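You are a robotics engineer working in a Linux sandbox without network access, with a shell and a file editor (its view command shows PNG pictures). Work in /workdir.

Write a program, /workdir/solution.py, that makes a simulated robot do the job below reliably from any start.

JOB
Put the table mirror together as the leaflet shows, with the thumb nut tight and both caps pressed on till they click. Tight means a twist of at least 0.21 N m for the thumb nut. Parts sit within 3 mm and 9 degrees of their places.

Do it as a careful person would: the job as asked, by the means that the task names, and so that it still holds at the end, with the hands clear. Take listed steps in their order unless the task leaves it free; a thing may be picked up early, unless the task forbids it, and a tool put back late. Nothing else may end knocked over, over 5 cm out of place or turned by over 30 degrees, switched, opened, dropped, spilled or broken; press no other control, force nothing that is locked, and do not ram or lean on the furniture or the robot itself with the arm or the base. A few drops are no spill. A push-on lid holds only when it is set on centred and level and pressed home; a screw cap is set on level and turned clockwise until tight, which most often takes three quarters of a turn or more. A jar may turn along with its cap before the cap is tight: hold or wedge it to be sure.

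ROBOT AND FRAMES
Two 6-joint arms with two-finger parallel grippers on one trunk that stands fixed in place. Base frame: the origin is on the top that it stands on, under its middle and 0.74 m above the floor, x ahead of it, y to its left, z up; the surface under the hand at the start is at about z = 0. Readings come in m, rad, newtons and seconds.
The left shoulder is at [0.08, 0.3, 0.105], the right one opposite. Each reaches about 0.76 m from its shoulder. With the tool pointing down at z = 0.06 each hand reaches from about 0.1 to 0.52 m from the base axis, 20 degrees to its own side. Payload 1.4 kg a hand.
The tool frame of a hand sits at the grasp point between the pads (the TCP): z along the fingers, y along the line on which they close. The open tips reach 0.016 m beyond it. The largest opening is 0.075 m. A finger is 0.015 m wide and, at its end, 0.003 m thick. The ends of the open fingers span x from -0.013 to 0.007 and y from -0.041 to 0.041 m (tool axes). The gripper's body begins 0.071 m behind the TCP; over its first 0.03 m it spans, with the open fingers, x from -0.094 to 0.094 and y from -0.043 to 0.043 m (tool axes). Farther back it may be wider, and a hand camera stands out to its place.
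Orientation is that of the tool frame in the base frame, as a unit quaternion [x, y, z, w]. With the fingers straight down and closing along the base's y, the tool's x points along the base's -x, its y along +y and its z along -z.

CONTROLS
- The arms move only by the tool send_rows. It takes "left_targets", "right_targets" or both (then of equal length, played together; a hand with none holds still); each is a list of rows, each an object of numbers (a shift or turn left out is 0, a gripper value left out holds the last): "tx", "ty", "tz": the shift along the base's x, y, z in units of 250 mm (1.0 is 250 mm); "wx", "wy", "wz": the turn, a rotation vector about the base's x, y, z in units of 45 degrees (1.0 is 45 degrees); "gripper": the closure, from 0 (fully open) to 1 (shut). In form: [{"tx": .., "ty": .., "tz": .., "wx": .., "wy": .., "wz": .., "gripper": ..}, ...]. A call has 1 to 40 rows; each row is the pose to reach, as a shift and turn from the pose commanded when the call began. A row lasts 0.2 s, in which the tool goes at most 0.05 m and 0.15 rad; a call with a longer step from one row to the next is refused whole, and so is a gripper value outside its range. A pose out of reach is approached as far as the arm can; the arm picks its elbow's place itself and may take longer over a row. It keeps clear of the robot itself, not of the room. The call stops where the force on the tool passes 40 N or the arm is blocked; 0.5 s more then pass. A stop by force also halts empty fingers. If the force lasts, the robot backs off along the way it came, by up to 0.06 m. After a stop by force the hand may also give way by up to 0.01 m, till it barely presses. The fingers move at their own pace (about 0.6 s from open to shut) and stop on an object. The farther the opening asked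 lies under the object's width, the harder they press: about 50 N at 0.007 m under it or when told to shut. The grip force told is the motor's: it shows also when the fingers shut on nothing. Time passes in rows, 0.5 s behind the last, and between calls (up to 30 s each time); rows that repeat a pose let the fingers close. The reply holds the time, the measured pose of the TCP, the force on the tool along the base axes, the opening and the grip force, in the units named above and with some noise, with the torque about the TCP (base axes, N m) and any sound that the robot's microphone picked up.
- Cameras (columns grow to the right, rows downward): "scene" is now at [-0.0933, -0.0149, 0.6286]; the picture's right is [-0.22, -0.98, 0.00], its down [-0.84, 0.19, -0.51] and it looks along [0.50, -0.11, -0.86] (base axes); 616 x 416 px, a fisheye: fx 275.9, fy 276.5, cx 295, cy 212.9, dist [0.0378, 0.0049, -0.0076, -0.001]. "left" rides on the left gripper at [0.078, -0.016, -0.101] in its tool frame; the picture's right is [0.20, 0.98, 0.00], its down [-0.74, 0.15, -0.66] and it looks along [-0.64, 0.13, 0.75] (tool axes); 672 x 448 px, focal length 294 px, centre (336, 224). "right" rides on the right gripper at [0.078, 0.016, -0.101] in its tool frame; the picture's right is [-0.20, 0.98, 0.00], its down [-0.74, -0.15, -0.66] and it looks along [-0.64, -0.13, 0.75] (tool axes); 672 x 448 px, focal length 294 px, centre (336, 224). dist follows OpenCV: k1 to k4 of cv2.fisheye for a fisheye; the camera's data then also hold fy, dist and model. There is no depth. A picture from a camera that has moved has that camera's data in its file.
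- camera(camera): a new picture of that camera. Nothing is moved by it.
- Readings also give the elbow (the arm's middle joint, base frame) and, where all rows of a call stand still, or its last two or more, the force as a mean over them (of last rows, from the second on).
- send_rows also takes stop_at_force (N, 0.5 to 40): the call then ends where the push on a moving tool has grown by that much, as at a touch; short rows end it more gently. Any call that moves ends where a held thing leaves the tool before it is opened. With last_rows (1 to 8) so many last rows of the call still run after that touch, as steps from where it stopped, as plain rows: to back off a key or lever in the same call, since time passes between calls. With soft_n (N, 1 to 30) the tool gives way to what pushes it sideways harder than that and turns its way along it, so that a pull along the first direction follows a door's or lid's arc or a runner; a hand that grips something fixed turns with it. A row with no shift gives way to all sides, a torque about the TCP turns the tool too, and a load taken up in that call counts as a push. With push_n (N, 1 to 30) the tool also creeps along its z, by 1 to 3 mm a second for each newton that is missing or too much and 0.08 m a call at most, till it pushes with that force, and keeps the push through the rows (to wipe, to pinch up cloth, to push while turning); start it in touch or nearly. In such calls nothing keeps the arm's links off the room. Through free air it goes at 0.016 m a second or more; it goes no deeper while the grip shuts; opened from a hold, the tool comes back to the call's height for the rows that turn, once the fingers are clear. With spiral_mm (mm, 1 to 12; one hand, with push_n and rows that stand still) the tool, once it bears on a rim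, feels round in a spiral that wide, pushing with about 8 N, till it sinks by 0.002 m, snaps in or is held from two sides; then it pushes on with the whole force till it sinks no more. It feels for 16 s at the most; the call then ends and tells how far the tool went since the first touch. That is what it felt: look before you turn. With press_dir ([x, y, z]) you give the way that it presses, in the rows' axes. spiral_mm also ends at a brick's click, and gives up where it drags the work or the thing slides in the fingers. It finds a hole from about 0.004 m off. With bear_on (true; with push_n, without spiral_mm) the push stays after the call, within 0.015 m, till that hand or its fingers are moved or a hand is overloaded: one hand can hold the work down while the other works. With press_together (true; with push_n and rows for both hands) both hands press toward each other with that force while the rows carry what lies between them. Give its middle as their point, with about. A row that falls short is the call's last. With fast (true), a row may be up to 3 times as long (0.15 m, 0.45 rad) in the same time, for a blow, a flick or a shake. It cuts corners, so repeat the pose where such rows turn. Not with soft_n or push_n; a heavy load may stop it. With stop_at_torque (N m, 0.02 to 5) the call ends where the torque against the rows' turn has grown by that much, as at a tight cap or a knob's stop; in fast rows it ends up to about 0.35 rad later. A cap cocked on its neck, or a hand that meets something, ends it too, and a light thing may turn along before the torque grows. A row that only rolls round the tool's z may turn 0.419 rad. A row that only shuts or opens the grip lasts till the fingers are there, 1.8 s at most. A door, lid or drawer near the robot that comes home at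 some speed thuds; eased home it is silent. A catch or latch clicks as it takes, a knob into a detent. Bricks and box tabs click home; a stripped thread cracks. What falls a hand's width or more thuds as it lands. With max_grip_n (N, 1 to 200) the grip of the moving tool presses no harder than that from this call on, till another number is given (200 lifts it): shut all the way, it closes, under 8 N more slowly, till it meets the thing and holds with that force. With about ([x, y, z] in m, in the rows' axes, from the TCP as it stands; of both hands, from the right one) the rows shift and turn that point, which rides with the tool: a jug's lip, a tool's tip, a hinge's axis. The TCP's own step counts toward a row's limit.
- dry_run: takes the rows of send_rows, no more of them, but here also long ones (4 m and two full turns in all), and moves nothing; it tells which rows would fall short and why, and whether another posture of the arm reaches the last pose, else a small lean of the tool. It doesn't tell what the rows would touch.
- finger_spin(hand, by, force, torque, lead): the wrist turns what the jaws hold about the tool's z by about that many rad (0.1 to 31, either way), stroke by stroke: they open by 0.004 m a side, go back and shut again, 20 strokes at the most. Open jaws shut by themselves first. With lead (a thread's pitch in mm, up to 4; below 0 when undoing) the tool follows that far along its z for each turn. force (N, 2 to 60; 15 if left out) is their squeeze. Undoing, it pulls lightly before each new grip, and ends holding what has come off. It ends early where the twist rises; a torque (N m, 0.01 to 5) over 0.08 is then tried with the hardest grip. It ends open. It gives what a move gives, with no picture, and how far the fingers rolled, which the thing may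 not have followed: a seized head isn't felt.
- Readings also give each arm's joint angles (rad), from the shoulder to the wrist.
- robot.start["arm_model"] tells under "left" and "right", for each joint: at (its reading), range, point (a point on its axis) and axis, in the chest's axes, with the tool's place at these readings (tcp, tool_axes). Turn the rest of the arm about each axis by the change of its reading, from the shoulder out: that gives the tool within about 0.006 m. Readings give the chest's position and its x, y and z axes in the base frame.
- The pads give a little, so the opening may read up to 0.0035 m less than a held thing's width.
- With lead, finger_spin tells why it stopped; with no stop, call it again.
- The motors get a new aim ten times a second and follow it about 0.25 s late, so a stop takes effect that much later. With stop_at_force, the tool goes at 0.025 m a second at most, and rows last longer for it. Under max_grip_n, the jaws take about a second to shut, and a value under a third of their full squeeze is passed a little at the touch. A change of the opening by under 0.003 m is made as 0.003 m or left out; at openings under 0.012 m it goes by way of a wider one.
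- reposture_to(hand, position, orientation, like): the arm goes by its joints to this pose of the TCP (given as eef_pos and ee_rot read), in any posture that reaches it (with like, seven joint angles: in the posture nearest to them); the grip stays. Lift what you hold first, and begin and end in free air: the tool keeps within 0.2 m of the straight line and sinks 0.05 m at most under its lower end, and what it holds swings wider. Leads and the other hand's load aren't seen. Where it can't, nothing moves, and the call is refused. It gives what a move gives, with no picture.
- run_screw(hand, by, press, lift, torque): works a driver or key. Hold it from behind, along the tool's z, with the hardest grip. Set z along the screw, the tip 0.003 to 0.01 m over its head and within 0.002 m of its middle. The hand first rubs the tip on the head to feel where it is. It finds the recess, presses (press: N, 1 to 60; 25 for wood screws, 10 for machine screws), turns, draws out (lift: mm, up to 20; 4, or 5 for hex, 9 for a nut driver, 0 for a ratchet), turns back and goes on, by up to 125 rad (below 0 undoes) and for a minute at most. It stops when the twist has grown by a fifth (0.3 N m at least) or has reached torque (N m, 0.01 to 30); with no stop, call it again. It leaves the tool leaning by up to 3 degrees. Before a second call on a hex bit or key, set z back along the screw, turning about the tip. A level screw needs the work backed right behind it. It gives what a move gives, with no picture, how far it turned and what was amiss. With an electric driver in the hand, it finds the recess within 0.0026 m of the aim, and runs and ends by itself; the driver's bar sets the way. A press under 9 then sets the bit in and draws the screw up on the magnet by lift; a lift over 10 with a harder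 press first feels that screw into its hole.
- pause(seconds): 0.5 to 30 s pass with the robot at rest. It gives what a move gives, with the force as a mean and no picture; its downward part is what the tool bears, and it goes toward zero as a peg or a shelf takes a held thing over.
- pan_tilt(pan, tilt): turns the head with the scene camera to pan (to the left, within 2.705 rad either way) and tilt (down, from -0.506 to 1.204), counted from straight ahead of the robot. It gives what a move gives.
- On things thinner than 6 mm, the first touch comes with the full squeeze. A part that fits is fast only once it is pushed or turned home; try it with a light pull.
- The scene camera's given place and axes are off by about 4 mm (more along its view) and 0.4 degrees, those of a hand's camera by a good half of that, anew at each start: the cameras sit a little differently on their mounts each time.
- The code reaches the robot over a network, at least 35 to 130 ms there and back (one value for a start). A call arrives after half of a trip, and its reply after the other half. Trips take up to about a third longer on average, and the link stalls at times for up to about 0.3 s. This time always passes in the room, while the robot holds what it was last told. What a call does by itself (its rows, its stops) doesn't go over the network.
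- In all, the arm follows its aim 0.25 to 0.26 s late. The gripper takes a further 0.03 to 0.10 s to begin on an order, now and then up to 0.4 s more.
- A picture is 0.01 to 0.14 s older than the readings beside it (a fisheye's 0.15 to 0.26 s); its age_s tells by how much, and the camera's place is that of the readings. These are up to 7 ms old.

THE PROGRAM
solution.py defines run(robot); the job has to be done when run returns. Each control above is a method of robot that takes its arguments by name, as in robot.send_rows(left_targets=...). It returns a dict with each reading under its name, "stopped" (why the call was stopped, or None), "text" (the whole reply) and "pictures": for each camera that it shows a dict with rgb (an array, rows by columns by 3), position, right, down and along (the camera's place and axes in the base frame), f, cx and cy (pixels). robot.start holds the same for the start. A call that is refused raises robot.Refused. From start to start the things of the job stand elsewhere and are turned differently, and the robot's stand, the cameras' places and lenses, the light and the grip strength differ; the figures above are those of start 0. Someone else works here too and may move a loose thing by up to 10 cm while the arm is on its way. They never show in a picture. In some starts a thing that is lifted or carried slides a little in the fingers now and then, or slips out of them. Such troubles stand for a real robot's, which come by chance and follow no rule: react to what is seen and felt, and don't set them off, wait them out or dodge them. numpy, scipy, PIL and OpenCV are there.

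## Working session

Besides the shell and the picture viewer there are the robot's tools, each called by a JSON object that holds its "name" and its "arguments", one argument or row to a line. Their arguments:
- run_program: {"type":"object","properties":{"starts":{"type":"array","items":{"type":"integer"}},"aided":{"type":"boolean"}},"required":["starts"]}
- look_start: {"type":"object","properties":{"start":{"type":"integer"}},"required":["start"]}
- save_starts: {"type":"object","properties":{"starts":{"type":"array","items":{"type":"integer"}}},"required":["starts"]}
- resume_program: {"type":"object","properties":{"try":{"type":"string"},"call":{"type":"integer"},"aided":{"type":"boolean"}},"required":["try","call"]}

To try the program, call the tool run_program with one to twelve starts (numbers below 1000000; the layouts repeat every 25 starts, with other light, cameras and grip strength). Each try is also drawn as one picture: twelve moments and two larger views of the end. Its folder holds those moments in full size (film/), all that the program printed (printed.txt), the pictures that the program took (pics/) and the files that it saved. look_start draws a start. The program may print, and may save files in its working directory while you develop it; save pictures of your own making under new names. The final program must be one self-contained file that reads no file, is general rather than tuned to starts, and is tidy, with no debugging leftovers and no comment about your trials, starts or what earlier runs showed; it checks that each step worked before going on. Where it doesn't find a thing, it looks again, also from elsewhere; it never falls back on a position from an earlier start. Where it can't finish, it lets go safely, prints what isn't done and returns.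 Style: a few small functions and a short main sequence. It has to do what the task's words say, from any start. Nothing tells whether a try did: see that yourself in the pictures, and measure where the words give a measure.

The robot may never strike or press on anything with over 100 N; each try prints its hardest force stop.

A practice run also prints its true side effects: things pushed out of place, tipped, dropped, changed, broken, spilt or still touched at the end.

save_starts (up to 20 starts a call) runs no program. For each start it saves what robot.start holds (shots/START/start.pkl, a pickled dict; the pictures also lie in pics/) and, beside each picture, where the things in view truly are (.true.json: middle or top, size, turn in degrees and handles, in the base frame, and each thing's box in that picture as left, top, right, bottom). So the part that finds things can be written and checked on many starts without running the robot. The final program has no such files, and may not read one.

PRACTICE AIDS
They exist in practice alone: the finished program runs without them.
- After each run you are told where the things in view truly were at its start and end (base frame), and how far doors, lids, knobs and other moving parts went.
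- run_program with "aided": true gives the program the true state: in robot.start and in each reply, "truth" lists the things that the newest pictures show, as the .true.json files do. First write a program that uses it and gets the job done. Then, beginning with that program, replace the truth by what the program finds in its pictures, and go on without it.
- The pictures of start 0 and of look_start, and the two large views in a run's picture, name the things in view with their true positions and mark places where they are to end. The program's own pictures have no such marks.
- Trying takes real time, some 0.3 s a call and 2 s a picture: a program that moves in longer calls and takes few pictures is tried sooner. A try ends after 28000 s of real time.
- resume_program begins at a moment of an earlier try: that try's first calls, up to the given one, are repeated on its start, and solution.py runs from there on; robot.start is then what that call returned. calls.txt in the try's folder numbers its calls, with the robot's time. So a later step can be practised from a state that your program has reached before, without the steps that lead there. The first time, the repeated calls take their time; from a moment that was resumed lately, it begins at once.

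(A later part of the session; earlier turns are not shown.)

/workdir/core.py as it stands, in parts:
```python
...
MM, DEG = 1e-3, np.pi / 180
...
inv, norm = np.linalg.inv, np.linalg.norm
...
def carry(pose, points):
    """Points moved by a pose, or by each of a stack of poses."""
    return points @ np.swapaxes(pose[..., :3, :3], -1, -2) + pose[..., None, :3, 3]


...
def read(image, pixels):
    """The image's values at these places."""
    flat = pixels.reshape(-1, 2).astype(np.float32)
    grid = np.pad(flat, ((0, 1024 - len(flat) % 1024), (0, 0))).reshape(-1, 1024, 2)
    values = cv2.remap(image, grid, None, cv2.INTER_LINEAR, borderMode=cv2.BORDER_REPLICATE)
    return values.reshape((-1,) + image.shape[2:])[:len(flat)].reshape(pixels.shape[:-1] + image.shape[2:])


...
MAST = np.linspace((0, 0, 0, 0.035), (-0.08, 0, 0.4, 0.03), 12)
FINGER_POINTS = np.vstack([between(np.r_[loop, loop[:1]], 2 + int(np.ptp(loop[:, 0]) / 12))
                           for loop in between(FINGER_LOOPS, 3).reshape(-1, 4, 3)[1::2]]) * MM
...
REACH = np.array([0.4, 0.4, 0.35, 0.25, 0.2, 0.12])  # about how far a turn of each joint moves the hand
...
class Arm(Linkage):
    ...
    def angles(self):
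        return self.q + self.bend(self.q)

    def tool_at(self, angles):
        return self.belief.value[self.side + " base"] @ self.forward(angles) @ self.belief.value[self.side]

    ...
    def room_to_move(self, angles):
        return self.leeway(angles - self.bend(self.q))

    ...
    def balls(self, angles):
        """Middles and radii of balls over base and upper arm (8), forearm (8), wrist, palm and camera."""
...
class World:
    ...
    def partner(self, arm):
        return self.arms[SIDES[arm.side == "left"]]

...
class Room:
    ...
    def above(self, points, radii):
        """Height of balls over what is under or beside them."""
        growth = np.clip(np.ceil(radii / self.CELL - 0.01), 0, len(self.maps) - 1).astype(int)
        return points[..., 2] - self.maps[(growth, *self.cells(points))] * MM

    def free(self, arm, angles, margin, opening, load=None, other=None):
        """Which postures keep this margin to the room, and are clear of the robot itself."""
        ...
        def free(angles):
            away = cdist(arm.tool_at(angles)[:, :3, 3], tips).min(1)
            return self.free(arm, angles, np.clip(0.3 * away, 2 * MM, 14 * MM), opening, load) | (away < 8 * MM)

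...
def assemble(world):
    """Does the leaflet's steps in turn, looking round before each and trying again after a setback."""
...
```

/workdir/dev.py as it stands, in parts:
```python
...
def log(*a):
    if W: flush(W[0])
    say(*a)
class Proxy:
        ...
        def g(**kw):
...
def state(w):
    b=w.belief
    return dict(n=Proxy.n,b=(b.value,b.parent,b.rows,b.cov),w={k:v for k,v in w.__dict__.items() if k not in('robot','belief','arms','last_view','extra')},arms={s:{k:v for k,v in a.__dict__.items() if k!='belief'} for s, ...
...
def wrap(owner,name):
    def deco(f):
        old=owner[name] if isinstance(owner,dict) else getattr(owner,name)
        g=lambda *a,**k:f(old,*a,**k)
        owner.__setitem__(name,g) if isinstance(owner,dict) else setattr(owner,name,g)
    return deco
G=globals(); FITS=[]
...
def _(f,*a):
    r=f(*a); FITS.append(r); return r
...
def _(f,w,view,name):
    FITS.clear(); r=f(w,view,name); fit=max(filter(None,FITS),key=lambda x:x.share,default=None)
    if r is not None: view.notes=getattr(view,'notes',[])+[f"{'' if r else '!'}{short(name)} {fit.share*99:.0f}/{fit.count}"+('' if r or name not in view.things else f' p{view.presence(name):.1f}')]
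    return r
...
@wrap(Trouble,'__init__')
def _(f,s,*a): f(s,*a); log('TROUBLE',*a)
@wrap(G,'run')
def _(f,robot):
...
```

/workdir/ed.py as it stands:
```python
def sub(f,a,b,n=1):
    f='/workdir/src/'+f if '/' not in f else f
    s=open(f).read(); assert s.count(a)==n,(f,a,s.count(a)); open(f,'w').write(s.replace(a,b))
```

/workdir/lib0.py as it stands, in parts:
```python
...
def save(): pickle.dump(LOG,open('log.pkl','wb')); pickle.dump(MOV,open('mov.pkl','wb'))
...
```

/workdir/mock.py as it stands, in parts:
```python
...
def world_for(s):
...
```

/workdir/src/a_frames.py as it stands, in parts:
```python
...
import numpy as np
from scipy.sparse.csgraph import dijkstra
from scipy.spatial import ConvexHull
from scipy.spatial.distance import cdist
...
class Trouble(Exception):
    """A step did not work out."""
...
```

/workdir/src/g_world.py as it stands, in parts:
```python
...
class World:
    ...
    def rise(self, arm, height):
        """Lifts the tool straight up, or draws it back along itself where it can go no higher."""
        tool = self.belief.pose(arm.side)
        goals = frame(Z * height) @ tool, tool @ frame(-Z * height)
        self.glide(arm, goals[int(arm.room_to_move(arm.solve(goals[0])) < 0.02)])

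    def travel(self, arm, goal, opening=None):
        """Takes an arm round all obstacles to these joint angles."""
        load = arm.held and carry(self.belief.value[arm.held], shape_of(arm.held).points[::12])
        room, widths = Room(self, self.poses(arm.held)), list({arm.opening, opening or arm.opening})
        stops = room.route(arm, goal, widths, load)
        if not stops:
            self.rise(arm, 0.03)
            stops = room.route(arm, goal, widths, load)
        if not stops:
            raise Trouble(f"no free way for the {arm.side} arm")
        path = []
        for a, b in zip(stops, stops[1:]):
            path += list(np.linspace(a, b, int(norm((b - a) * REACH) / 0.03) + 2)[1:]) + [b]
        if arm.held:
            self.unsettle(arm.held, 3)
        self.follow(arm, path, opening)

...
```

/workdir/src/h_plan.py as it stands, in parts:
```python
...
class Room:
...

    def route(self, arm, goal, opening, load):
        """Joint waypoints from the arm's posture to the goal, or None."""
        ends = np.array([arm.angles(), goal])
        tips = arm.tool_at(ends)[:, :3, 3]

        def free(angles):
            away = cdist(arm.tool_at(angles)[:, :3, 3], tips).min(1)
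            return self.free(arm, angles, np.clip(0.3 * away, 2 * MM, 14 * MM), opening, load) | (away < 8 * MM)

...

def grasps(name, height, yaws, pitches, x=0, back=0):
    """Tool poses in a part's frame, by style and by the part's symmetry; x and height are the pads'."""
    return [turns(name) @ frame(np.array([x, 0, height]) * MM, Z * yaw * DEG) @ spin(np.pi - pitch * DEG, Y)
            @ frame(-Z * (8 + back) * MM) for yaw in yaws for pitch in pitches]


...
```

```bash
cd /workdir; cat /tmp/mock.txt; grep -v "look" runs/025_start11/printed.txt | cut -c1-150 | head -120
```

```text
0 23s 9 185 [120. -80.]|foo0|col15|cro12|nut0|nut0|pos125|pos215|mir35|cap130|cap222
1 40s 9 173 [ 294. -170.]|col15|cro0|nut0|nut0|pos115|pos225|mir25|cap122|cap230
2 54s 9 187 [160.   0.]|foo0|col15|cro-15|nut0|nut0|the right arm is at the end of its reach|pos115|pos215|mir40|cap130|cap230
3 31s 9 183 [200. -80.]|foo0|col15|cro12|nut0|nut0|pos115|pos215|mir25|cap130|cap222
4 25s 9 186 [140.  20.]|foo0|col15|cro-15|nut0|nut0|pos115|pos215|mir25|cap130|cap230
5 30s 9 183 [120.  60.]|foo0|col15|cro12|nut0|nut0|pos115|pos215|mir25|cap122|cap238
6 29s 9 185 [140. -20.]|foo0|col15|cro12|nut0|nut0|the left arm is at the end of its reach|pos125|pos215|mir40|cap130|cap230
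7 23s 9 185 [140. -40.]|foo0|col15|cro12|nut0|nut0|pos125|pos215|mir25|cap130|cap222
8 31s 9 183 [220. -80.]|foo0|col15|cro12|nut0|nut0|pos125|pos215|mir25|cap130|cap222
9 33s 9 185 [160. -60.]|foo0|col15|cro12|nut0|nut0|pos125|pos215|mir25|cap130|cap222
10 63s 9 185 [200. -60.]|foo0|col15|cro-15|nut0|nut0|pos125|pos215|the right arm is at the end of its reach|the right arm is at the end of its reach|the right arm is at the end of its reach|the right arm is at the end of its reach|the right arm is at the end of its reach|mir15|cap130|cap222
11 33s 9 184 [120.  60.]|foo0|col15|cro0|nut0|nut0|pos115|pos215|mir25|cap130|cap222
12 18s 0 0 no place on the table suits all steps|no place on the table suits all steps|no place on the table suits all steps|no place on the table suits all steps|no place on the table suits all steps|no place on the table suits all steps
13 28s 9 183 [120. -60.]|foo0|col15|cro12|nut0|nut0|pos115|pos215|mir40|cap130|cap222
14 104s 8 170 [120. -60.]|foo0|col15|cro12|nut0|nut0|pos115|pos215|mir45|cap130|no free way for the right arm|no free way for the right arm|the right arm is at the end of its reach|the right arm is at the end of its reach|the right arm is at the end of its reach|the right arm is at the end of its reach
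15 29s 9 183 [120. -60.]|foo0|col15|cro12|nut0|nut0|pos115|pos215|mir35|cap130|cap222
16 74s 7 152 [140. -80.]|foo0|col15|cro-30|nut0|nut0|pos115|pos215|mir35|the right arm is at the end of its reach|the right arm is at the end of its reach|the right arm is at the end of its reach|the right arm is at the end of its reach|the right arm is at the end of its reach|the right arm is at the end of its reach|the right arm is at the end of its reach
17 25s 9 187 [120. -80.]|foo0|col15|cro12|nut20|nut0|pos125|pos215|mir40|cap130|cap222
18 36s 9 184 [120. -60.]|foo20|col15|cro0|nut0|nut0|the left arm is at the end of its reach|pos125|pos215|mir45|cap130|cap222
19 22s 9 185 [120. -60.]|foo0|col15|cro12|nut20|nut0|pos115|pos215|mir40|cap130|cap222
20 26s 9 182 [120.  60.]|foo0|col15|cro12|nut0|nut0|pos115|pos215|mir25|cap130|cap230
21 26s 9 185 [140.  20.]|foo0|col15|cro12|nut0|nut0|pos115|pos215|mir25|cap130|cap222
22 23s 9 185 [120. -60.]|foo0|col15|cro12|nut0|nut0|pos115|pos215|mir25|cap130|cap222
23 31s 9 185 [140. -40.]|foo0|col15|cro12|nut0|nut0|pos125|pos215|mir25|cap130|cap222
24 29s 9 185 [140. -40.]|foo0|col15|cro12|nut0|nut0|pos125|pos215|mir40|cap130|cap222
[17] CHECKPOINT foot 17s
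[18] guess s leaflet 1.08 [0.6  0.02] up1
[18] guess s foot 1.09 [0.3  0.09] up1
[18] guess s rack 0.74 [ 0.41 -0.25] up1
[18] guess s holder 1.06 [0.41 0.22] up1
[18] guess s crossbar 1.12 [0.15 0.24] up1
[18] guess s column 1.32 [0.44 0.36] up1
[18] guess s cap 1 1.04 [ 0.35 -0.21] up1
[18] guess s cap 2 0.87 [0.45 0.07] up1
[18] guess s nut 1.45 [ 0.38 -0.04] up1
[28] site [120.0 60.0 0.0 0.0 0.0 -75.0]
[28] choice left 3 1.2
[40] steered left [-1.3 -0.8 -1.4 0.5 -0.3 -0.1] 4 calls
[40] at foot pitch 0 roll 0 up -1.0
[43] in hand foot [1.8 0.0 1.0 -0.3 0.3 -0.1] w9.3
[47] steered foot [0.5 0.5 1.0 -0.1 -0.1 -0.2] 3 calls
[51] lowered foot [0.6 -0.0 1.9 0.1 -0.6 0.3]
[54] released foot None [0.9 0.0 0.0 -0.0 -0.0 0.4]
done: foot
[54] CHECKPOINT column 136s
[59] choice left 1 1.4
[69] steered left [-0.4 -0.4 0.4 -0.0 -0.1 -0.1] 6 calls
[69] at column pitch 15 roll 0 up -1.0
[72] in hand column [0.8 -0.0 -0.9 0.1 0.4 0.0] w25.0
[78] steered column [-0.1 -0.1 -0.3 -0.1 -0.2 0.2] 5 calls
[88] lowered column [-0.6 0.7 0.9 0.2 0.2 -0.1]
[91] released column foot [-0.0 0.1 0.3 -0.1 0.1 -0.9]
done: column
[91] CHECKPOINT crossbar 200s
[95] choice left 9 9.4
[100] steered left [-0.4 0.6 -0.9 -0.3 -0.1 0.1] 1 calls
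[100] at crossbar pitch 0 roll 0 up -1.0
[103] in hand crossbar [0.6 0.0 0.0 0.5 0.4 -0.2] w22.4
[108] steered crossbar [-0.5 -0.5 0.3 -0.2 -0.2 -0.1] 4 calls
[113] lowered crossbar [1.2 0.6 6.8 0.6 -0.9 0.1]
[114] send_rows STOP the left tool went since the first touch: [-0.0003, 0.0005, -0.0067] | stopped in row 3 (left hand): it sank and bears again, or 
[118] released crossbar foot [0.8 -0.9 0.5 -0.1 -0.0 -0.4]
done: crossbar
[118] CHECKPOINT nut 275s
[119] choice left 0 1.7
[123] steered left [-0.4 -0.2 -0.7 0.3 -0.2 0.0] 1 calls
[123] at nut pitch 0 roll 0 up -1.0
[126] in hand nut [0.2 0.1 1.0 -0.1 -0.3 0.0] w28.2
[133] steered nut [0.1 -0.8 -0.4 0.2 0.1 -0.2] 5 calls
[137] lowered nut [-0.0 0.3 5.7 -0.5 -0.3 0.2]
[140] released nut foot [-0.1 -0.6 -0.9 0.8 0.2 0.3]
[144] steered left [0.3 0.5 -0.1 -0.4 -0.2 0.0] 1 calls
[144] at nut pitch -1 roll -0 up -1.0
[148] stroke -180 z5.8 M 0.09
[154] stroke -180 z5.3 M 0.08
[159] stroke -179 z4.8 M 0.08
[164] stroke -179 z4.4 M 0.08
[170] stroke -179 z3.7 M 0.07
[175] stroke -179 z3.2 M 0.1
[180] stroke -179 z2.7 M 0.05
[186] stroke -179 z2.3 M 0.07
[192] stroke -180 z1.8 M 0.06
[198] stroke -179 z1.3 M 0.09
[205] stroke -179 z0.8 M 0.07
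[211] stroke -179 z0.3 M 0.12
[215] send_rows STOP stopped in row 13 (left hand): the torque grew by the amount asked; the commanded pose is now the measured one
[216] stroke -45 z0.2 M -0.04
[228] stroke -1 z0.1 M 0.03 0.05 0.03 0.06 0.05 0.0 -0.12 0.28 0.43
done: nut
[230] CHECKPOINT post 1 644s
[231] choice left 1 1.6
[237] steered left [-0.2 -0.4 1.0 0.2 0.2 0.1] 3 calls
[237] at post 1 pitch 15 roll 0 up -1.0
[240] in hand post 1 [-1.0 0.1 -0.4 -0.1 -0.4 -0.0] w15.0
[246] steered post 1 [0.4 0.2 -0.1 0.1 -0.1 -0.1] 5 calls
[251] lowered post 1 [0.2 0.2 -0.6 0.2 -0.2 -0.3]
[254] released post 1 crossbar [0.1 -0.7 -0.4 0.1 0.2 1.0]
done: post 1
[254] CHECKPOINT post 2 679s
[255] choice left 1 1.5
[259] steered left [-0.2 0.1 -1.1 -0.2 -0.3 0.4] 1 calls
[259] at post 2 pitch 15 roll 0 up -1.0
[262] in hand post 2 [-0.1 0.0 0.9 0.0 -0.3 -0.1] w15.0
[266] steered post 2 [-0.4 -0.4 -0.4 -0.1 0.2 0.1] 3 calls
[271] lowered post 2 [1.5 -0.4 0.1 0.1 -0.5 -0.0]
[274] released post 2 crossbar [0.2 -0.1 0.1 -0.2 0.1 -0.1]
done: post 2
[274] CHECKPOINT mirror 719s
[278] choice right 2 2.0
[283] steered right [-0.6 -0.6 -1.4 0.3 0.1 -0.1] 2 calls
[283] at mirror pitch 25 roll 0 up -0.9
[286] in hand mirror [1.4 0.0 0.6 -0.1 0.1 -0.2] w12.2
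[296] steered mirror [-0.9 0.0 0.6 -0.2 0.4 0.1] 9 calls
[301] lowered mirror [0.6 0.6 3.3 0.3 -0.8 -0.1]
[304] released mirror crossbar [-1.0 -0.3 1.1 -0.4 -0.1 0.2]
done: mirror
[304] CHECKPOINT cap 1 782s
[305] choice right 1 2.6
[310] steered right [-0.8 -0.5 -0.8 -0.1 -0.2 -0.4] 2 calls
[310] at cap 1 pitch 22 roll 0 up -0.9
[313] in hand cap 1 [0.7 -0.1 0.3 0.0 0.4 0.0] w21.8
[319] steered cap 1 [-0.4 0.3 1.7 0.2 0.2 0.1] 5 calls
[323] lowered cap 1 [0.8 0.8 2.2 1.0 -0.5 -0.1]
[326] released cap 1 post 1 [-0.9 1.0 0.6 0.6 -0.3 -0.8]
[326] choice right 10 0.6
[331] steered right [0.4 1.4 -0.1 -0.2 -0.1 -0.1] 4 calls
[334] send_rows  heard: snap
done: cap 1
[336] CHECKPOINT cap 2 831s
[337] choice left 2 3.0
[346] steered left [-0.2 -0.2 -0.4 -0.0 0.0 -0.1] 4 calls
[346] at cap 2 pitch 30 roll 0 up -0.9
[349] in hand cap 2 [-0.4 -0.0 0.4 -0.0 0.8 0.1] w21.8
[355] steered cap 2 [0.2 0.2 0.1 -0.3 -0.1 0.3] 5 calls
[359] lowered cap 2 [-0.2 -1.8 1.5 -1.3 -0.7 -1.0]
[362] released cap 2 post 2 [0.0 -0.1 0.7 0.1 0.8 -0.1]
[362] choice left 32 0.6
[366] steered left [-0.2 1.2 -0.0 -0.6 0.1 -0.1] 3 calls
[370] send_rows  heard: snap
done: cap 2
the mirror is assembled
[374] end 882s cpu 71 {'pan_tilt': 1, 'n pan_tilt': 1, 'send_rows': 722, 'n send_rows': 282, 'camera': 79, 'n camera': 91}
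```

View /workdir/runs/025_start2/film.png

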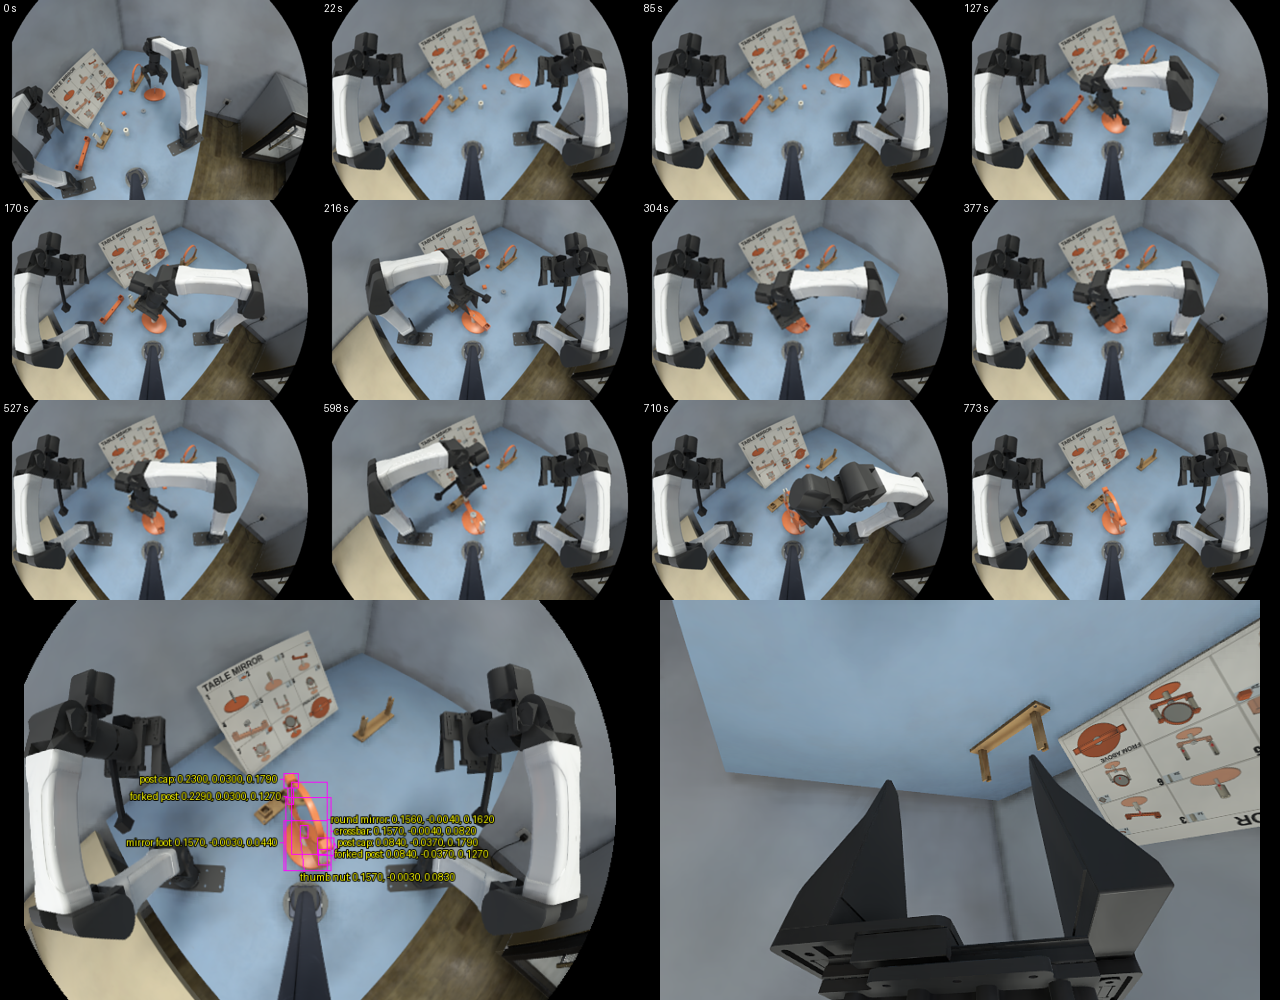

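```bash
cd /workdir && awk 'NR>1{printf "%s:%.1f ", $1, $2-p} {p=$2}' runs/025_start11/calls.txt | fold -w 200; echo; grep -v "look" runs/025_start2/printed.txt | cut -c1-150 | sed -n 10,110p
```

```text
2:2.6 3:1.2 4:1.3 5:1.4 6:1.3 7:1.4 8:1.3 9:0.1 10:2.7 11:1.1 12:1.5 13:1.3 14:1.4 15:1.4 16:1.4 17:0.0 18:0.2 19:16.3 20:0.3 21:4.7 22:0.1 23:5.1 24:4.6 25:0.0 26:5.5 27:6.4 28:0.1 29:16.8 30:4.2 31:
0.1 32:1.8 33:0.0 34:1.7 35:0.1 36:2.0 37:0.1 38:1.3 39:1.2 40:1.2 41:1.3 42:1.8 43:0.1 44:3.6 45:0.0 46:1.7 47:0.1 48:1.6 49:1.3 50:1.2 51:1.1 52:1.5 53:1.8 54:0.0 55:0.3 56:2.1 57:5.2 58:3.4 59:0.0 
60:4.4 61:3.8 62:0.0 63:1.9 64:0.1 65:1.2 66:1.2 67:0.0 68:1.4 69:1.1 70:1.4 71:1.8 72:0.0 73:7.4 74:0.1 75:1.6 76:1.1 77:1.2 78:0.0 79:1.6 80:1.3 81:1.6 82:1.5 83:1.6 84:1.5 85:1.6 86:1.6 87:1.5 88:1
.2 89:1.3 90:1.8 91:0.1 92:0.2 93:6.5 94:5.2 95:0.1 96:5.4 97:4.2 98:0.0 99:1.9 100:0.0 101:1.6 102:1.8 103:0.0 104:8.4 105:0.1 106:1.6 107:0.1 108:1.4 109:1.3 110:1.4 111:1.5 112:1.6 113:1.1 114:7.8 
115:0.0 116:1.7 117:1.6 118:0.0 119:0.4 120:6.1 121:0.1 122:1.9 123:0.0 124:1.6 125:1.8 126:0.0 127:9.0 128:0.8 129:0.0 130:1.7 131:0.1 132:1.2 133:1.2 134:1.4 135:1.3 136:1.6 137:1.1 138:1.8 139:1.6 
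140:0.1 141:1.8 142:0.0 143:1.8 144:0.1 145:1.4 146:1.2 147:8.6 148:1.1 149:0.1 150:7.6 151:1.4 152:1.1 153:7.0 154:1.2 155:5.3 156:1.4 157:1.1 158:9.8 159:1.2 160:6.5 161:1.4 162:1.1 163:6.4 164:1.2 
165:0.0 166:6.7 167:1.7 168:1.2 169:6.6 170:1.1 171:6.6 172:1.3 173:1.2 174:6.4 175:1.1 176:6.6 177:1.4 178:1.3 179:7.4 180:1.2 181:0.0 182:6.7 183:1.4 184:1.1 185:6.6 186:1.1 187:6.6 188:1.3 189:1.2 
190:9.4 191:1.9 192:1.2 193:6.6 194:1.3 195:1.2 196:9.4 197:1.9 198:1.2 199:0.0 200:6.9 201:1.4 202:1.2 203:9.3 204:2.0 205:1.1 206:6.6 207:1.3 208:1.2 209:8.6 210:1.9 211:1.2 212:6.5 213:1.4 214:1.2 
215:3.6 216:1.2 217:0.0 218:2.4 219:1.2 220:1.1 221:1.2 222:1.1 223:1.2 224:1.3 225:1.2 226:1.1 227:1.2 228:1.1 229:1.6 230:0.1 231:0.3 232:4.7 233:0.1 234:2.4 235:0.0 236:1.4 237:0.1 238:1.6 239:2.1 
240:0.1 241:4.5 242:0.0 243:1.6 244:1.2 245:0.0 246:1.3 247:1.4 248:1.1 249:1.6 250:1.5 251:1.2 252:1.4 253:1.8 254:0.1 255:0.3 256:9.5 257:0.0 258:2.0 259:0.0 260:1.5 261:2.2 262:0.1 263:5.0 264:0.1 
265:1.7 266:0.1 267:1.7 268:1.1 269:1.7 270:1.5 271:1.2 272:1.3 273:2.0 274:0.1 275:0.4 276:5.5 277:4.7 278:0.1 279:8.6 280:0.1 281:2.2 282:0.1 283:1.3 284:1.4 285:2.0 286:0.0 287:8.2 288:0.0 289:1.7 
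290:1.2 291:0.0 292:1.6 293:1.1 294:1.2 295:1.2 296:1.1 297:1.4 298:1.3 299:1.6 300:1.6 301:1.1 302:1.4 303:2.3 304:0.0 305:0.5 306:6.5 307:0.0 308:3.9 309:0.1 310:1.3 311:1.4 312:1.7 313:0.1 314:6.3 
315:0.0 316:1.8 317:1.2 318:0.0 319:1.5 320:1.4 321:1.4 322:1.3 323:1.2 324:1.3 325:1.6 326:0.0 327:1.9 328:0.1 329:1.4 330:0.0 331:1.5 332:1.5 333:1.4 334:1.1 335:1.4 336:1.4 337:0.0 338:1.7 339:5.2 
340:4.4 341:0.1 342:1.7 343:0.1 344:1.3 345:0.0 346:1.3 347:1.4 348:1.8 349:0.1 350:6.1 351:0.1 352:1.8 353:1.1 354:1.2 355:0.1 356:1.6 357:1.1 358:1.4 359:1.1 360:1.4 361:1.6 362:0.0 363:3.2 364:0.0 
365:1.7 366:0.1 367:1.9 368:1.4 369:1.1 370:1.2 371:1.5 372:1.4 373:1.3 374:4.6 
[18] guess s nut 1.27 [ 0.33 -0.17] up1
[33] site [160.0 0.0 0.0 -0.0 -0.0 -135.0]
[33] choice right 0 1.6
[41] steered right [-1.0 1.1 0.3 -0.3 -0.2 0.3] 5 calls
[41] at foot pitch 0 roll 0 up -1.0
[44] in hand foot [1.1 -0.1 -0.5 0.2 0.2 0.2] w9.4
[49] steered foot [-0.3 -0.0 -1.5 -0.2 -0.1 0.3] 3 calls
[53] lowered foot [2.8 1.3 0.3 0.4 -0.3 -0.4]
[56] released foot None [1.5 1.5 -0.0 -0.0 0.0 -0.4]
done: foot
[56] CHECKPOINT column 150s
[57] choice right 1 1.5
[64] steered right [-0.6 0.3 0.2 -0.1 -0.2 0.3] 4 calls
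[64] at column pitch 15 roll 0 up -1.0
[67] in hand column [0.5 -0.1 -0.6 -0.0 0.2 0.0] w24.7
[72] steered column [0.6 -0.5 -0.9 0.1 0.2 -0.3] 4 calls
[82] lowered column [0.4 -0.1 0.7 -0.0 -0.6 0.6]
[85] released column foot [0.3 0.1 0.2 -0.3 0.2 -0.1]
done: column
[85] CHECKPOINT crossbar 198s
[86] choice left 2 2.0
[93] steered left [-1.2 -0.5 -0.9 0.2 -0.3 -0.1] 3 calls
[93] at crossbar pitch -15 roll 0 up -1.0
[96] in hand crossbar [0.7 0.0 0.8 -0.2 0.6 -0.1] w22.3
[105] steered crossbar [0.0 -0.2 -0.4 0.2 0.0 0.3] 8 calls
[110] lowered crossbar [-0.4 0.3 0.4 -0.1 0.0 -0.3]
[113] released crossbar foot [0.1 -0.3 0.2 -0.0 -0.2 -0.2]
done: crossbar
[113] CHECKPOINT nut 259s
[117] choice right 0 1.6
[121] steered right [-0.1 -0.0 -1.0 0.0 0.1 0.1] 1 calls
[121] at nut pitch 0 roll 0 up -1.0
[124] in hand nut [-0.2 -0.1 1.4 0.2 -0.3 -0.0] w28.1
[132] steered nut [0.5 0.2 -0.4 0.1 -0.1 -0.0] 7 calls
[136] lowered nut [-0.3 -0.7 5.8 -0.1 0.1 -0.3]
[139] released nut foot [0.2 -0.1 -0.6 0.7 0.5 -0.4]
[144] steered right [0.0 -0.0 -0.3 0.2 -0.2 -0.2] 2 calls
[144] at nut pitch 1 roll 0 up -1.0
[148] stroke -179 z5.9 M 0.07
[154] stroke -175 z5.3 M 0.2
[159] stroke -180 z4.8 M 0.06
[164] stroke -180 z4.3 M 0.12
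[170] stroke -176 z4.0 M 0.22
[175] stroke -180 z3.5 M 0.08
[180] stroke -180 z3.0 M 0.07
[186] stroke -178 z2.6 M 0.18
[191] stroke -180 z2.1 M 0.08
[197] stroke -179 z1.6 M 0.08
[204] stroke -179 z1.0 M 0.09
[210] stroke -179 z0.5 M 0.08
[214] send_rows STOP stopped in row 16 (right hand): the torque grew by the amount asked; the commanded pose is now the measured one
[215] stroke -59 z0.3 M -0.02
[228] stroke -3 z0.4 M 0.02 0.03 0.02 0.0 0.01 0.08 0.29 0.31 0.39
done: nut
[230] CHECKPOINT post 1 667s
[231] choice right 8 1.7
[240] steered right [-0.7 -0.5 1.2 0.0 -0.1 -0.1] 6 calls
[240] at post 1 pitch 15 roll 0 up -1.0
[243] in hand post 1 [0.2 -0.0 -1.5 0.1 -0.7 -0.1] w14.9
[248] steered post 1 [0.4 0.5 0.7 0.2 -0.3 0.0] 4 calls
[253] lowered post 1 [-0.2 1.5 -0.1 0.7 0.1 0.5]
[256] released post 1 crossbar [-0.4 -0.5 -0.2 0.1 -0.2 -3.2]
done: post 1
[256] CHECKPOINT post 2 710s
[257] choice left 8 1.7
[264] steered left [-0.1 -0.5 0.5 -0.1 -0.2 -0.3] 3 calls
[264] at post 2 pitch 15 roll 0 up -1.0
[267] in hand post 2 [-0.6 0.1 -0.3 -0.1 -0.0 0.0] w14.9
[272] steered post 2 [0.1 -0.4 -0.7 -0.4 0.1 0.1] 4 calls
[277] lowered post 2 [-0.5 1.3 0.0 0.6 0.0 -0.6]
[280] released post 2 crossbar [-0.6 -0.3 -0.2 -0.1 0.1 2.6]
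done: post 2
[280] CHECKPOINT mirror 753s
[281] choice right 4 10.4
[291] steered right [1.6 0.1 0.0 -0.1 0.2 0.0] 6 calls
[291] at mirror pitch 45 roll 0 up -0.7
[294] in hand mirror [16.0 0.0 17.5 -0.1 1.1 -0.5] w12.0
[299] steered mirror [0.3 0.2 -0.5 -0.1 0.5 -0.4] 3 calls
[304] lowered mirror [-0.2 0.1 2.2 1.2 -0.9 -0.0]
[307] released mirror crossbar [-0.7 -1.0 0.5 -1.0 0.2 0.7]
done: mirror
[307] CHECKPOINT cap 1 819s
[308] choice right 5 3.7
[314] steered right [1.1 -0.6 0.7 -0.0 0.1 0.1] 3 calls
[314] at cap 1 pitch 38 roll 0 up -0.8
[317] in hand cap 1 [-1.2 0.0 -0.6 0.1 -0.2 0.0] w21.6
[322] steered cap 1 [-0.3 0.4 0.4 0.3 -0.1 -0.2] 4 calls
[326] lowered cap 1 [0.9 0.2 1.3 0.9 -0.2 0.2]
[329] released cap 1 post 1 [-0.6 0.1 0.2 -0.6 -0.9 0.8]
[329] choice right 34 0.7
[333] steered right [0.6 -0.4 1.0 -0.2 0.3 -0.2] 3 calls
[337] send_rows  heard: snap
done: cap 1
[339] CHECKPOINT cap 2 873s
[342] choice right 2 3.3
[347] steered right [0.0 0.1 0.1 -0.1 -0.1 -0.2] 2 calls
[347] at cap 2 pitch 30 roll 0 up -0.9
[350] in hand cap 2 [-0.6 0.0 -0.5 0.0 0.7 0.2] w21.6
[360] steered cap 2 [-0.6 0.4 0.0 0.1 -0.0 -0.1] 9 calls
[364] lowered cap 2 [-0.8 -1.0 2.4 -0.0 -0.0 -0.1]
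[367] released cap 2 post 2 [-0.2 1.3 -0.5 0.3 -0.2 0.1]
```

```bash
cd /workdir && python - <<'E'
import re
s=open('dev.py').read()
s=s.replace("def _(f,s,*a): f(s,*a); log('TROUBLE',*a)","def _(f,s,*a):\n    import traceback; f(s,*a); log('TROUBLE',*a,'@','>'.join(x.name for x in traceback.extract_stack() if x.name not in('_','<lambda>','<module>'))[-90:])")
open('dev.py','w').write(s)
E
(OMP_NUM_THREADS=1 timeout 300 python mock.py "[2,10]" v | grep -A2 -B3 TROUBLE | head -40) & (OMP_NUM_THREADS=1 timeout 300 python mock.py "[16,14]" v > /tmp/m2.txt; grep -B3 TROUBLE /tmp/m2.txt | head -60); wait
```

```text
[119] stroke -0 z0.2 M 0.0 0.0 0.0 0.0 0.0 0.5
done: nut
[120] choice right 8 1.7
[121] TROUBLE the right arm is at the end of its reach @ assemble>fit_part>fetch>pick>reach_for>approach>travel>rise>glide
setback: the right arm is at the end of its reach
[121] choice right 8 1.7
--
[142] released post 2 crossbar [0.0 0.0 0.0 0.0 0.0 0.0]
done: post 2
[142] choice right 2 1.9
[143] TROUBLE the right arm is at the end of its reach @ assemble>fit_part>fetch>pick>reach_for>approach>travel>rise>glide
setback: the right arm is at the end of its reach
[143] choice right 2 1.9
[143] TROUBLE the right arm is at the end of its reach @ assemble>fit_part>fetch>pick>reach_for>approach>travel>rise>glide
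setback: the right arm is at the end of its reach
[143] choice right 2 1.9
[143] TROUBLE the right arm is at the end of its reach @ assemble>fit_part>fetch>pick>reach_for>approach>travel>rise>glide
setback: the right arm is at the end of its reach
[143] choice right 2 1.9
[143] TROUBLE the right arm is at the end of its reach @ assemble>fit_part>fetch>pick>reach_for>approach>travel>rise>glide
setback: the right arm is at the end of its reach
[143] choice right 2 1.9
[143] TROUBLE the right arm is at the end of its reach @ assemble>fit_part>fetch>pick>reach_for>approach>travel>rise>glide
setback: the right arm is at the end of its reach
[143] choice right 1 2.2
[152] released mirror crossbar [0.0 -0.0 0.0 0.0 0.0 -0.0]
done: mirror
[152] choice left 2 3.5
[152] TROUBLE the right arm is at the end of its reach @ assemble>fit_part>fetch>pick>reach_for>approach>park>travel>rise>glide
setback: the right arm is at the end of its reach
[152] choice left 2 3.5
[152] TROUBLE the right arm is at the end of its reach @ assemble>fit_part>fetch>pick>reach_for>approach>park>travel>rise>glide
setback: the right arm is at the end of its reach
[152] choice left 2 3.5
[152] TROUBLE the right arm is at the end of its reach @ assemble>fit_part>fetch>pick>reach_for>approach>park>travel>rise>glide
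setback: the right arm is at the end of its reach
[152] choice left 2 3.5
[152] TROUBLE the right arm is at the end of its reach @ assemble>fit_part>fetch>pick>reach_for>approach>park>travel>rise>glide
setback: the right arm is at the end of its reach
[152] choice left 2 3.5
[152] TROUBLE the right arm is at the end of its reach @ assemble>fit_part>fetch>pick>reach_for>approach>park>travel>rise>glide
setback: the right arm is at the end of its reach
[152] choice left 2 3.5
[152] TROUBLE the right arm is at the end of its reach @ assemble>fit_part>fetch>pick>reach_for>approach>park>travel>rise>glide
setback: the right arm is at the end of its reach
[152] TROUBLE the right arm is at the end of its reach @ park>travel>rise>glide
--
[164] steered right [-0.0 0.0 -0.0 0.0 -0.0 -0.0] 1 calls
done: cap 1
[167] choice right 39 12.2
[168] TROUBLE no free way for the right arm @ assemble>fit_part>fetch>pick>reach_for>approach>travel
setback: no free way for the right arm
[168] choice right 39 12.2
[169] TROUBLE no free way for the right arm @ assemble>fit_part>fetch>pick>reach_for>approach>travel
setback: no free way for the right arm
[169] choice right 39 12.2
[169] TROUBLE the right arm is at the end of its reach @ assemble>fit_part>fetch>pick>reach_for>approach>travel>rise>glide
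setback: the right arm is at the end of its reach
[169] choice right 39 12.2
[169] TROUBLE the right arm is at the end of its reach @ assemble>fit_part>fetch>pick>reach_for>approach>travel>rise>glide
setback: the right arm is at the end of its reach
[169] choice right 39 12.2
[169] TROUBLE the right arm is at the end of its reach @ assemble>fit_part>fetch>pick>reach_for>approach>travel>rise>glide
setback: the right arm is at the end of its reach
[169] choice right 39 12.2
[169] TROUBLE the right arm is at the end of its reach @ assemble>fit_part>fetch>pick>reach_for>approach>travel>rise>glide
```

```bash
cd /workdir && cat > t_route.py <<'E'
import sys; A=sys.argv[1]; sys.argv=sys.argv[:2]
__name__='m'; exec(open('mock.py').read())
def why(room,arm,angles,opening,load):
    w=room.world; angles=angles[None]
    pts=[(FINGER_POINTS + Y * width / 2) * [1, sign, 1] for width in np.ravel(opening) for sign in (-1, 1)]
    pts=carry(arm.tool_at(angles),np.vstack(pts+([] if load is None else [load]))); m,r=arm.balls(angles)
    best=max([0]+[x for x in range(0,16) if room.free(arm,angles,x*MM,opening,load)[0]])
    fing=max([-1]+[x for x in range(16) if (room.above(pts,np.array(x*MM))>x*MM-2*MM).all()])
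    ball=[max([-1]+[x for x in range(16) if (room.above(m[:,k],r[k]+x*MM)>r[k]+x*MM).all()]) for k in range(4,len(r))]
    p=w.partner(arm); fx=np.r_[np.column_stack(p.balls(p.angles())),MAST]; g=cdist(m[0],fx[:,:3])-fx[:,3]-r[:,None]-0.012
    own=norm(m[:,16:,None]-m[:,None,:6],axis=-1).min(2)-r[0]-r[16:]
    return f'free{best} fing{fing} ball{min(ball)}#{4+np.argmin(ball)} fixed{g.min()*1e3:.0f} own{own.min()*1e3:.0f} lee{arm.room_to_move(angles)[0]:.2f} q{angles[0]} tip{arm.tool_at(angles)[0,:3,3]}'
N=[0]
@wrap(Room,'route')
def _(f,room,arm,goal,opening,load):
    t=time.time(); r=f(room,arm,goal,opening,load)
    if not r:
        sys.stdout.write(f'{s} {arm.side} {sorted(w.done)[-1:]} {len(w.done)} {time.time()-t:.1f}s\n  from {why(room,arm,arm.angles(),opening,load)}\n  to   {why(room,arm,goal,opening,load)}\n')
        room.world.robot=None; pickle.dump((state(room.world),arm.side,goal,opening,load),open(f'/tmp/route_{s}.pkl','wb')); raise StopIteration
    return r
G['print']=lambda *a,**k:None
for s in eval(A):
    w=world_for(s)
    try: assemble(w)
    except StopIteration: pass
E
(OMP_NUM_THREADS=1 timeout 300 python t_route.py "[2,10,6]") & (OMP_NUM_THREADS=1 timeout 300 python t_route.py "[16,14,18]"); wait
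```

```text
16 right ['post 2'] 7 4.9s
  from free5 fing5 ball15#4 fixed147 own103 lee0.13 q[ 0.87 -0.34  1.84  1.4   1.   -1.15] tip[ 0.15 -0.1   0.2 ]
  to   free15 fing15 ball15#4 fixed207 own45 lee0.09 q[ 0.   -0.6   1.75  1.45  1.57  0.  ] tip[ 0.22 -0.3   0.25]
2 right ['nut'] 4 5.5s
  from free15 fing15 ball15#4 fixed207 own43 lee0.09 q[ 0.   -0.6   1.75  1.45  1.57 -0.  ] tip[ 0.22 -0.3   0.25]
  to   free5 fing5 ball15#4 fixed137 own161 lee0.49 q[1.01 0.49 1.35 1.05 1.63 0.21] tip[0.28 0.05 0.09]Traceback (most recent call last):
  File "<string>", line 1882, in assemble
  File "<string>", line 1866, in fit_part
  File "<string>", line 1712, in fetch
  File "<string>", line 1971, in <lambda>
  File "<string>", line 2030, in _
  File "<string>", line 1585, in pick
  File "<string>", line 1971, in <lambda>
  File "<string>", line 2027, in _
  File "<string>", line 1568, in reach_for
  File "<string>", line 1011, in approach
  File "<string>", line 1019, in park
  File "<string>", line 996, in travel
  File "<string>", line 1971, in <lambda>
  File "/workdir/t_route.py", line 19, in _
    room.world.robot=None; pickle.dump((state(room.world),arm.side,goal,opening,load),open(f'/tmp/route_{s}.pkl','wb')); raise StopIteration
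                                                                                                                         ^^^^^^^^^^^^^^^^^^^
StopIteration

During handling of the above exception, another exception occurred:

Traceback (most recent call last):
  File "/workdir/t_route.py", line 24, in <module>
    try: assemble(w)
         ~~~~~~~~^^^
  File "<string>", line 1886, in assemble
AttributeError: 'NoneType' object has no attribute 'Refused'
Traceback (most recent call last):
  File "<string>", line 1882, in assemble
  File "<string>", line 1866, in fit_part
  File "<string>", line 1712, in fetch
  File "<string>", line 1971, in <lambda>
  File "<string>", line 2030, in _
  File "<string>", line 1585, in pick
  File "<string>", line 1971, in <lambda>
  File "<string>", line 2027, in _
  File "<string>", line 1568, in reach_for
  File "<string>", line 1012, in approach
  File "<string>", line 996, in travel
  File "<string>", line 1971, in <lambda>
  File "/workdir/t_route.py", line 19, in _
    room.world.robot=None; pickle.dump((state(room.world),arm.side,goal,opening,load),open(f'/tmp/route_{s}.pkl','wb')); raise StopIteration
                                                                                                                         ^^^^^^^^^^^^^^^^^^^
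StopIteration

During handling of the above exception, another exception occurred:

Traceback (most recent call last):
  File "/workdir/t_route.py", line 24, in <module>
    try: assemble(w)
         ~~~~~~~~^^^
  File "<string>", line 1886, in assemble
AttributeError: 'NoneType' object has no attribute 'Refused'
```

```bash
cd /workdir && python - <<'E'
from ed import sub
s=open('src/h_plan.py').read()
a=s.index('    def route('); b=s.index('def grasps(')
s=s[:a]+'''    def route(self, arm, goal, opening, load, margin):
        """Joint waypoints from the arm's posture to the goal, or None. Trees grow from both ends till they meet."""
        ends, rng = np.array([arm.angles(), goal]), self.world.rng

        def advance(start, end):
            angles = np.linspace(start, end, int(norm((end - start) * REACH) / 0.008) + 2)
            away = cdist(angles * REACH, ends * REACH).min(1)
            free = self.free(arm, angles, np.clip(0.2 * away, 2 * MM, margin), opening, load) | (away < 8 * MM)
            return angles[np.argmin(np.r_[free[1:], False])]

        def grow(tree, target):
            branch = tree[cdist([branch[-1] * REACH for branch in tree], [target * REACH]).argmin()]
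            tree.append(branch + [advance(branch[-1], target)])
            return tree[-1]

        def shortened(stops):
            for k in range(len(stops) - 1, 0, -1):
                if k == 1 or np.allclose(advance(stops[0], stops[k]), stops[k]):
                    return stops[:1] + shortened(stops[k:])
            return stops

        trees, target = [[[end]] for end in ends], goal
        for k in range(200):
            near, far = trees[k % 2], trees[1 - k % 2]
            out = grow(near, target)
            back = grow(far, out[-1])
            if np.allclose(out[-1], back[-1]):
                return shortened((out + back[-2::-1])[::-1 if k % 2 else 1])
            target = far[rng.integers(len(far))][-1] + rng.normal(size=6) * rng.uniform(0.05, 0.3)
        return None


'''+s[b:]
open('src/h_plan.py','w').write(s)
sub('a_frames.py','from scipy.sparse.csgraph import dijkstra\n','')
sub('g_world.py','''        stops = room.route(arm, goal, widths, load)
        if not stops:
            self.rise(arm, 0.03)
            stops = room.route(arm, goal, widths, load)
        if not stops:
            raise Trouble(f"no free way for the {arm.side} arm")
''','''        for margin in (14 * MM, 9 * MM, 5 * MM):
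            stops = room.route(arm, goal, widths, load, margin)
            if stops:
                break
        else:
            self.rise(arm, 0.02)
            raise Trouble(f"no free way for the {arm.side} arm")
''')
s=open('t_route.py').read()
s=s.replace("opening,load):\n    t=time.time(); r=f(room,arm,goal,opening,load)\n    if not r:","opening,load,margin):\n    t=time.time(); r=f(room,arm,goal,opening,load,margin); t=time.time()-t\n    if r and (t>1 or margin<0.014): sys.stdout.write(f'{s} {len(w.done)} {margin} {t:.1f}s {len(r)} stops {norm(np.diff(r,axis=0)*REACH,axis=1).sum():.2f} vs {norm((r[0]-r[-1])*REACH):.2f}\\n')\n    if not r and margin<0.006:").replace("{time.time()-t:.1f}","{t:.1f}").replace("room.world.robot=None; ","")
open('t_route.py','w').write(s)
E
python build.py; (OMP_NUM_THREADS=1 timeout 400 python t_route.py "[2,10,6]") & (OMP_NUM_THREADS=1 timeout 400 python t_route.py "[16,14,18]"); wait
```

```text
10 6 0.005 0.1s 3 stops 0.39 vs 0.36
6 4 0.014 1.9s 5 stops 0.51 vs 0.45
16 7 0.005 0.5s 5 stops 0.42 vs 0.41
14 right ['post 2'] 8 2.2s
  from free15 fing15 ball15#4 fixed158 own35 lee0.27 q[ 0.84 -0.78  2.01  1.27  1.08 -0.56] tip[ 0.12 -0.15  0.22]
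  to   free0 fing12 ball-1#36 fixed212 own307 lee0.60 q[0.08 0.95 0.96 0.43 1.77 0.57] tip[ 0.69 -0.26  0.04]
18 2 0.014 1.5s 5 stops 0.96 vs 0.61
18 4 0.005 0.2s 4 stops 0.56 vs 0.52
```

```bash
cd /workdir && python - <<'E'
import json
L=json.load(open('layouts.json'))
for s in('12','14'):
    print(s,[(t['name'].split()[-1],t['centre'][:2],t['yaw']) for t in L[s]])
from PIL import Image
im=Image.new('RGB',(1232*1,416*2))
for k,s in enumerate((12,14)):
    im.paste(Image.open(f'shots/{s}/pics/000_scene.png'),(0,416*k)); im.paste(Image.open(f'shots/{s}/pics/000_right.png').resize((616,416)),(616,416*k))
im.save('/tmp/a.png')
E
timeout 200 python t_far2.py
```

```text
12 [('foot', [0.433, -0.322], 78.0), ('column', [0.122, -0.021], 166.0), ('crossbar', [0.386, 0.059], -62.0), ('post', [0.243, 0.105], -45.0), ('post', [0.289, 0.059], -45.0), ('mirror', [0.591, -0.243], -45.0), ('nut', [0.63, -0.192], -99.0), ('cap', [0.457, -0.163], 144.0), ('cap', [0.313, -0.084], 10.0), ('leaflet', [0.577, 0.097], -45.0)]
14 [('foot', [0.38, -0.141], 89.0), ('column', [0.203, -0.088], -103.0), ('crossbar', [0.216, 0.032], -36.0), ('post', [0.278, 0.07], -45.0), ('post', [0.325, 0.023], -45.0), ('mirror', [0.626, -0.279], -45.0), ('nut', [0.486, -0.252], 161.0), ('cap', [0.416, -0.291], -132.0), ('cap', [0.719, -0.267], 65.0), ('leaflet', [0.573, 0.101], -47.0)]
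12 [ 0.63 -0.19  0.   -0.   -0.   -1.73]
left []
right [(np.float64(9.5), 'table', 0, -30, 130, np.float64(0.14)), (np.float64(8.8), 'table', 0, 45, -50, np.float64(0.08)), (np.float64(8.7), 'table', 0, -40, 130, np.float64(0.15)), (np.float64(7.0), 'rack', 0, 45, -45, np.float64(0.37)), (np.float64(7.0), 'rack', 0, 40, -45, np.float64(0.12)), (np.float64(7.0), 'rack', 0, -30, 135, np.float64(0.04)), (np.float64(7.0), 'rack', 0, -40, 135, np.float64(0.03)), (np.float64(6.1), 'leaflet', 0, -40, 125, np.float64(0.09)), (np.float64(5.4), 'table', -10, -40, 140, np.float64(0.06)), (np.float64(5.0), 'rack', 10, 45, -30, np.float64(0.33)), (np.float64(4.4), 'mirror', 10, 40, -25, np.float64(0.24)), (np.float64(3.0), 'table', 20, 40, -10, np.float64(0.32))]
14 [ 0.72 -0.27  0.    0.    0.    1.13]
left []
right [(np.float64(5.9), 'table', 10, 45, 20, np.float64(0.32)), (np.float64(5.9), 'table', -10, 45, -35, np.float64(0.08)), (np.float64(5.8), 'rack', 10, 45, 25, np.float64(0.31)), (np.float64(5.5), 'rack', 0, 45, 5, np.float64(0.23)), (np.float64(5.2), 'rack', 0, 45, 10, np.float64(0.2)), (np.float64(3.2), 'table', -20, 45, -40, np.float64(0.46)), (np.float64(3.2), 'table', -20, 45, -45, np.float64(0.42)), (np.float64(3.2), 'table', -20, 45, -50, np.float64(0.36)), (np.float64(3.2), 'table', -20, 45, -55, np.float64(0.26)), (np.float64(3.2), 'table', -20, 45, -60, np.float64(0.06)), (np.float64(3.0), 'table', 20, 40, 40, np.float64(0.22)), (np.float64(3.0), 'table', 20, 40, 35, np.float64(0.21))]
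```

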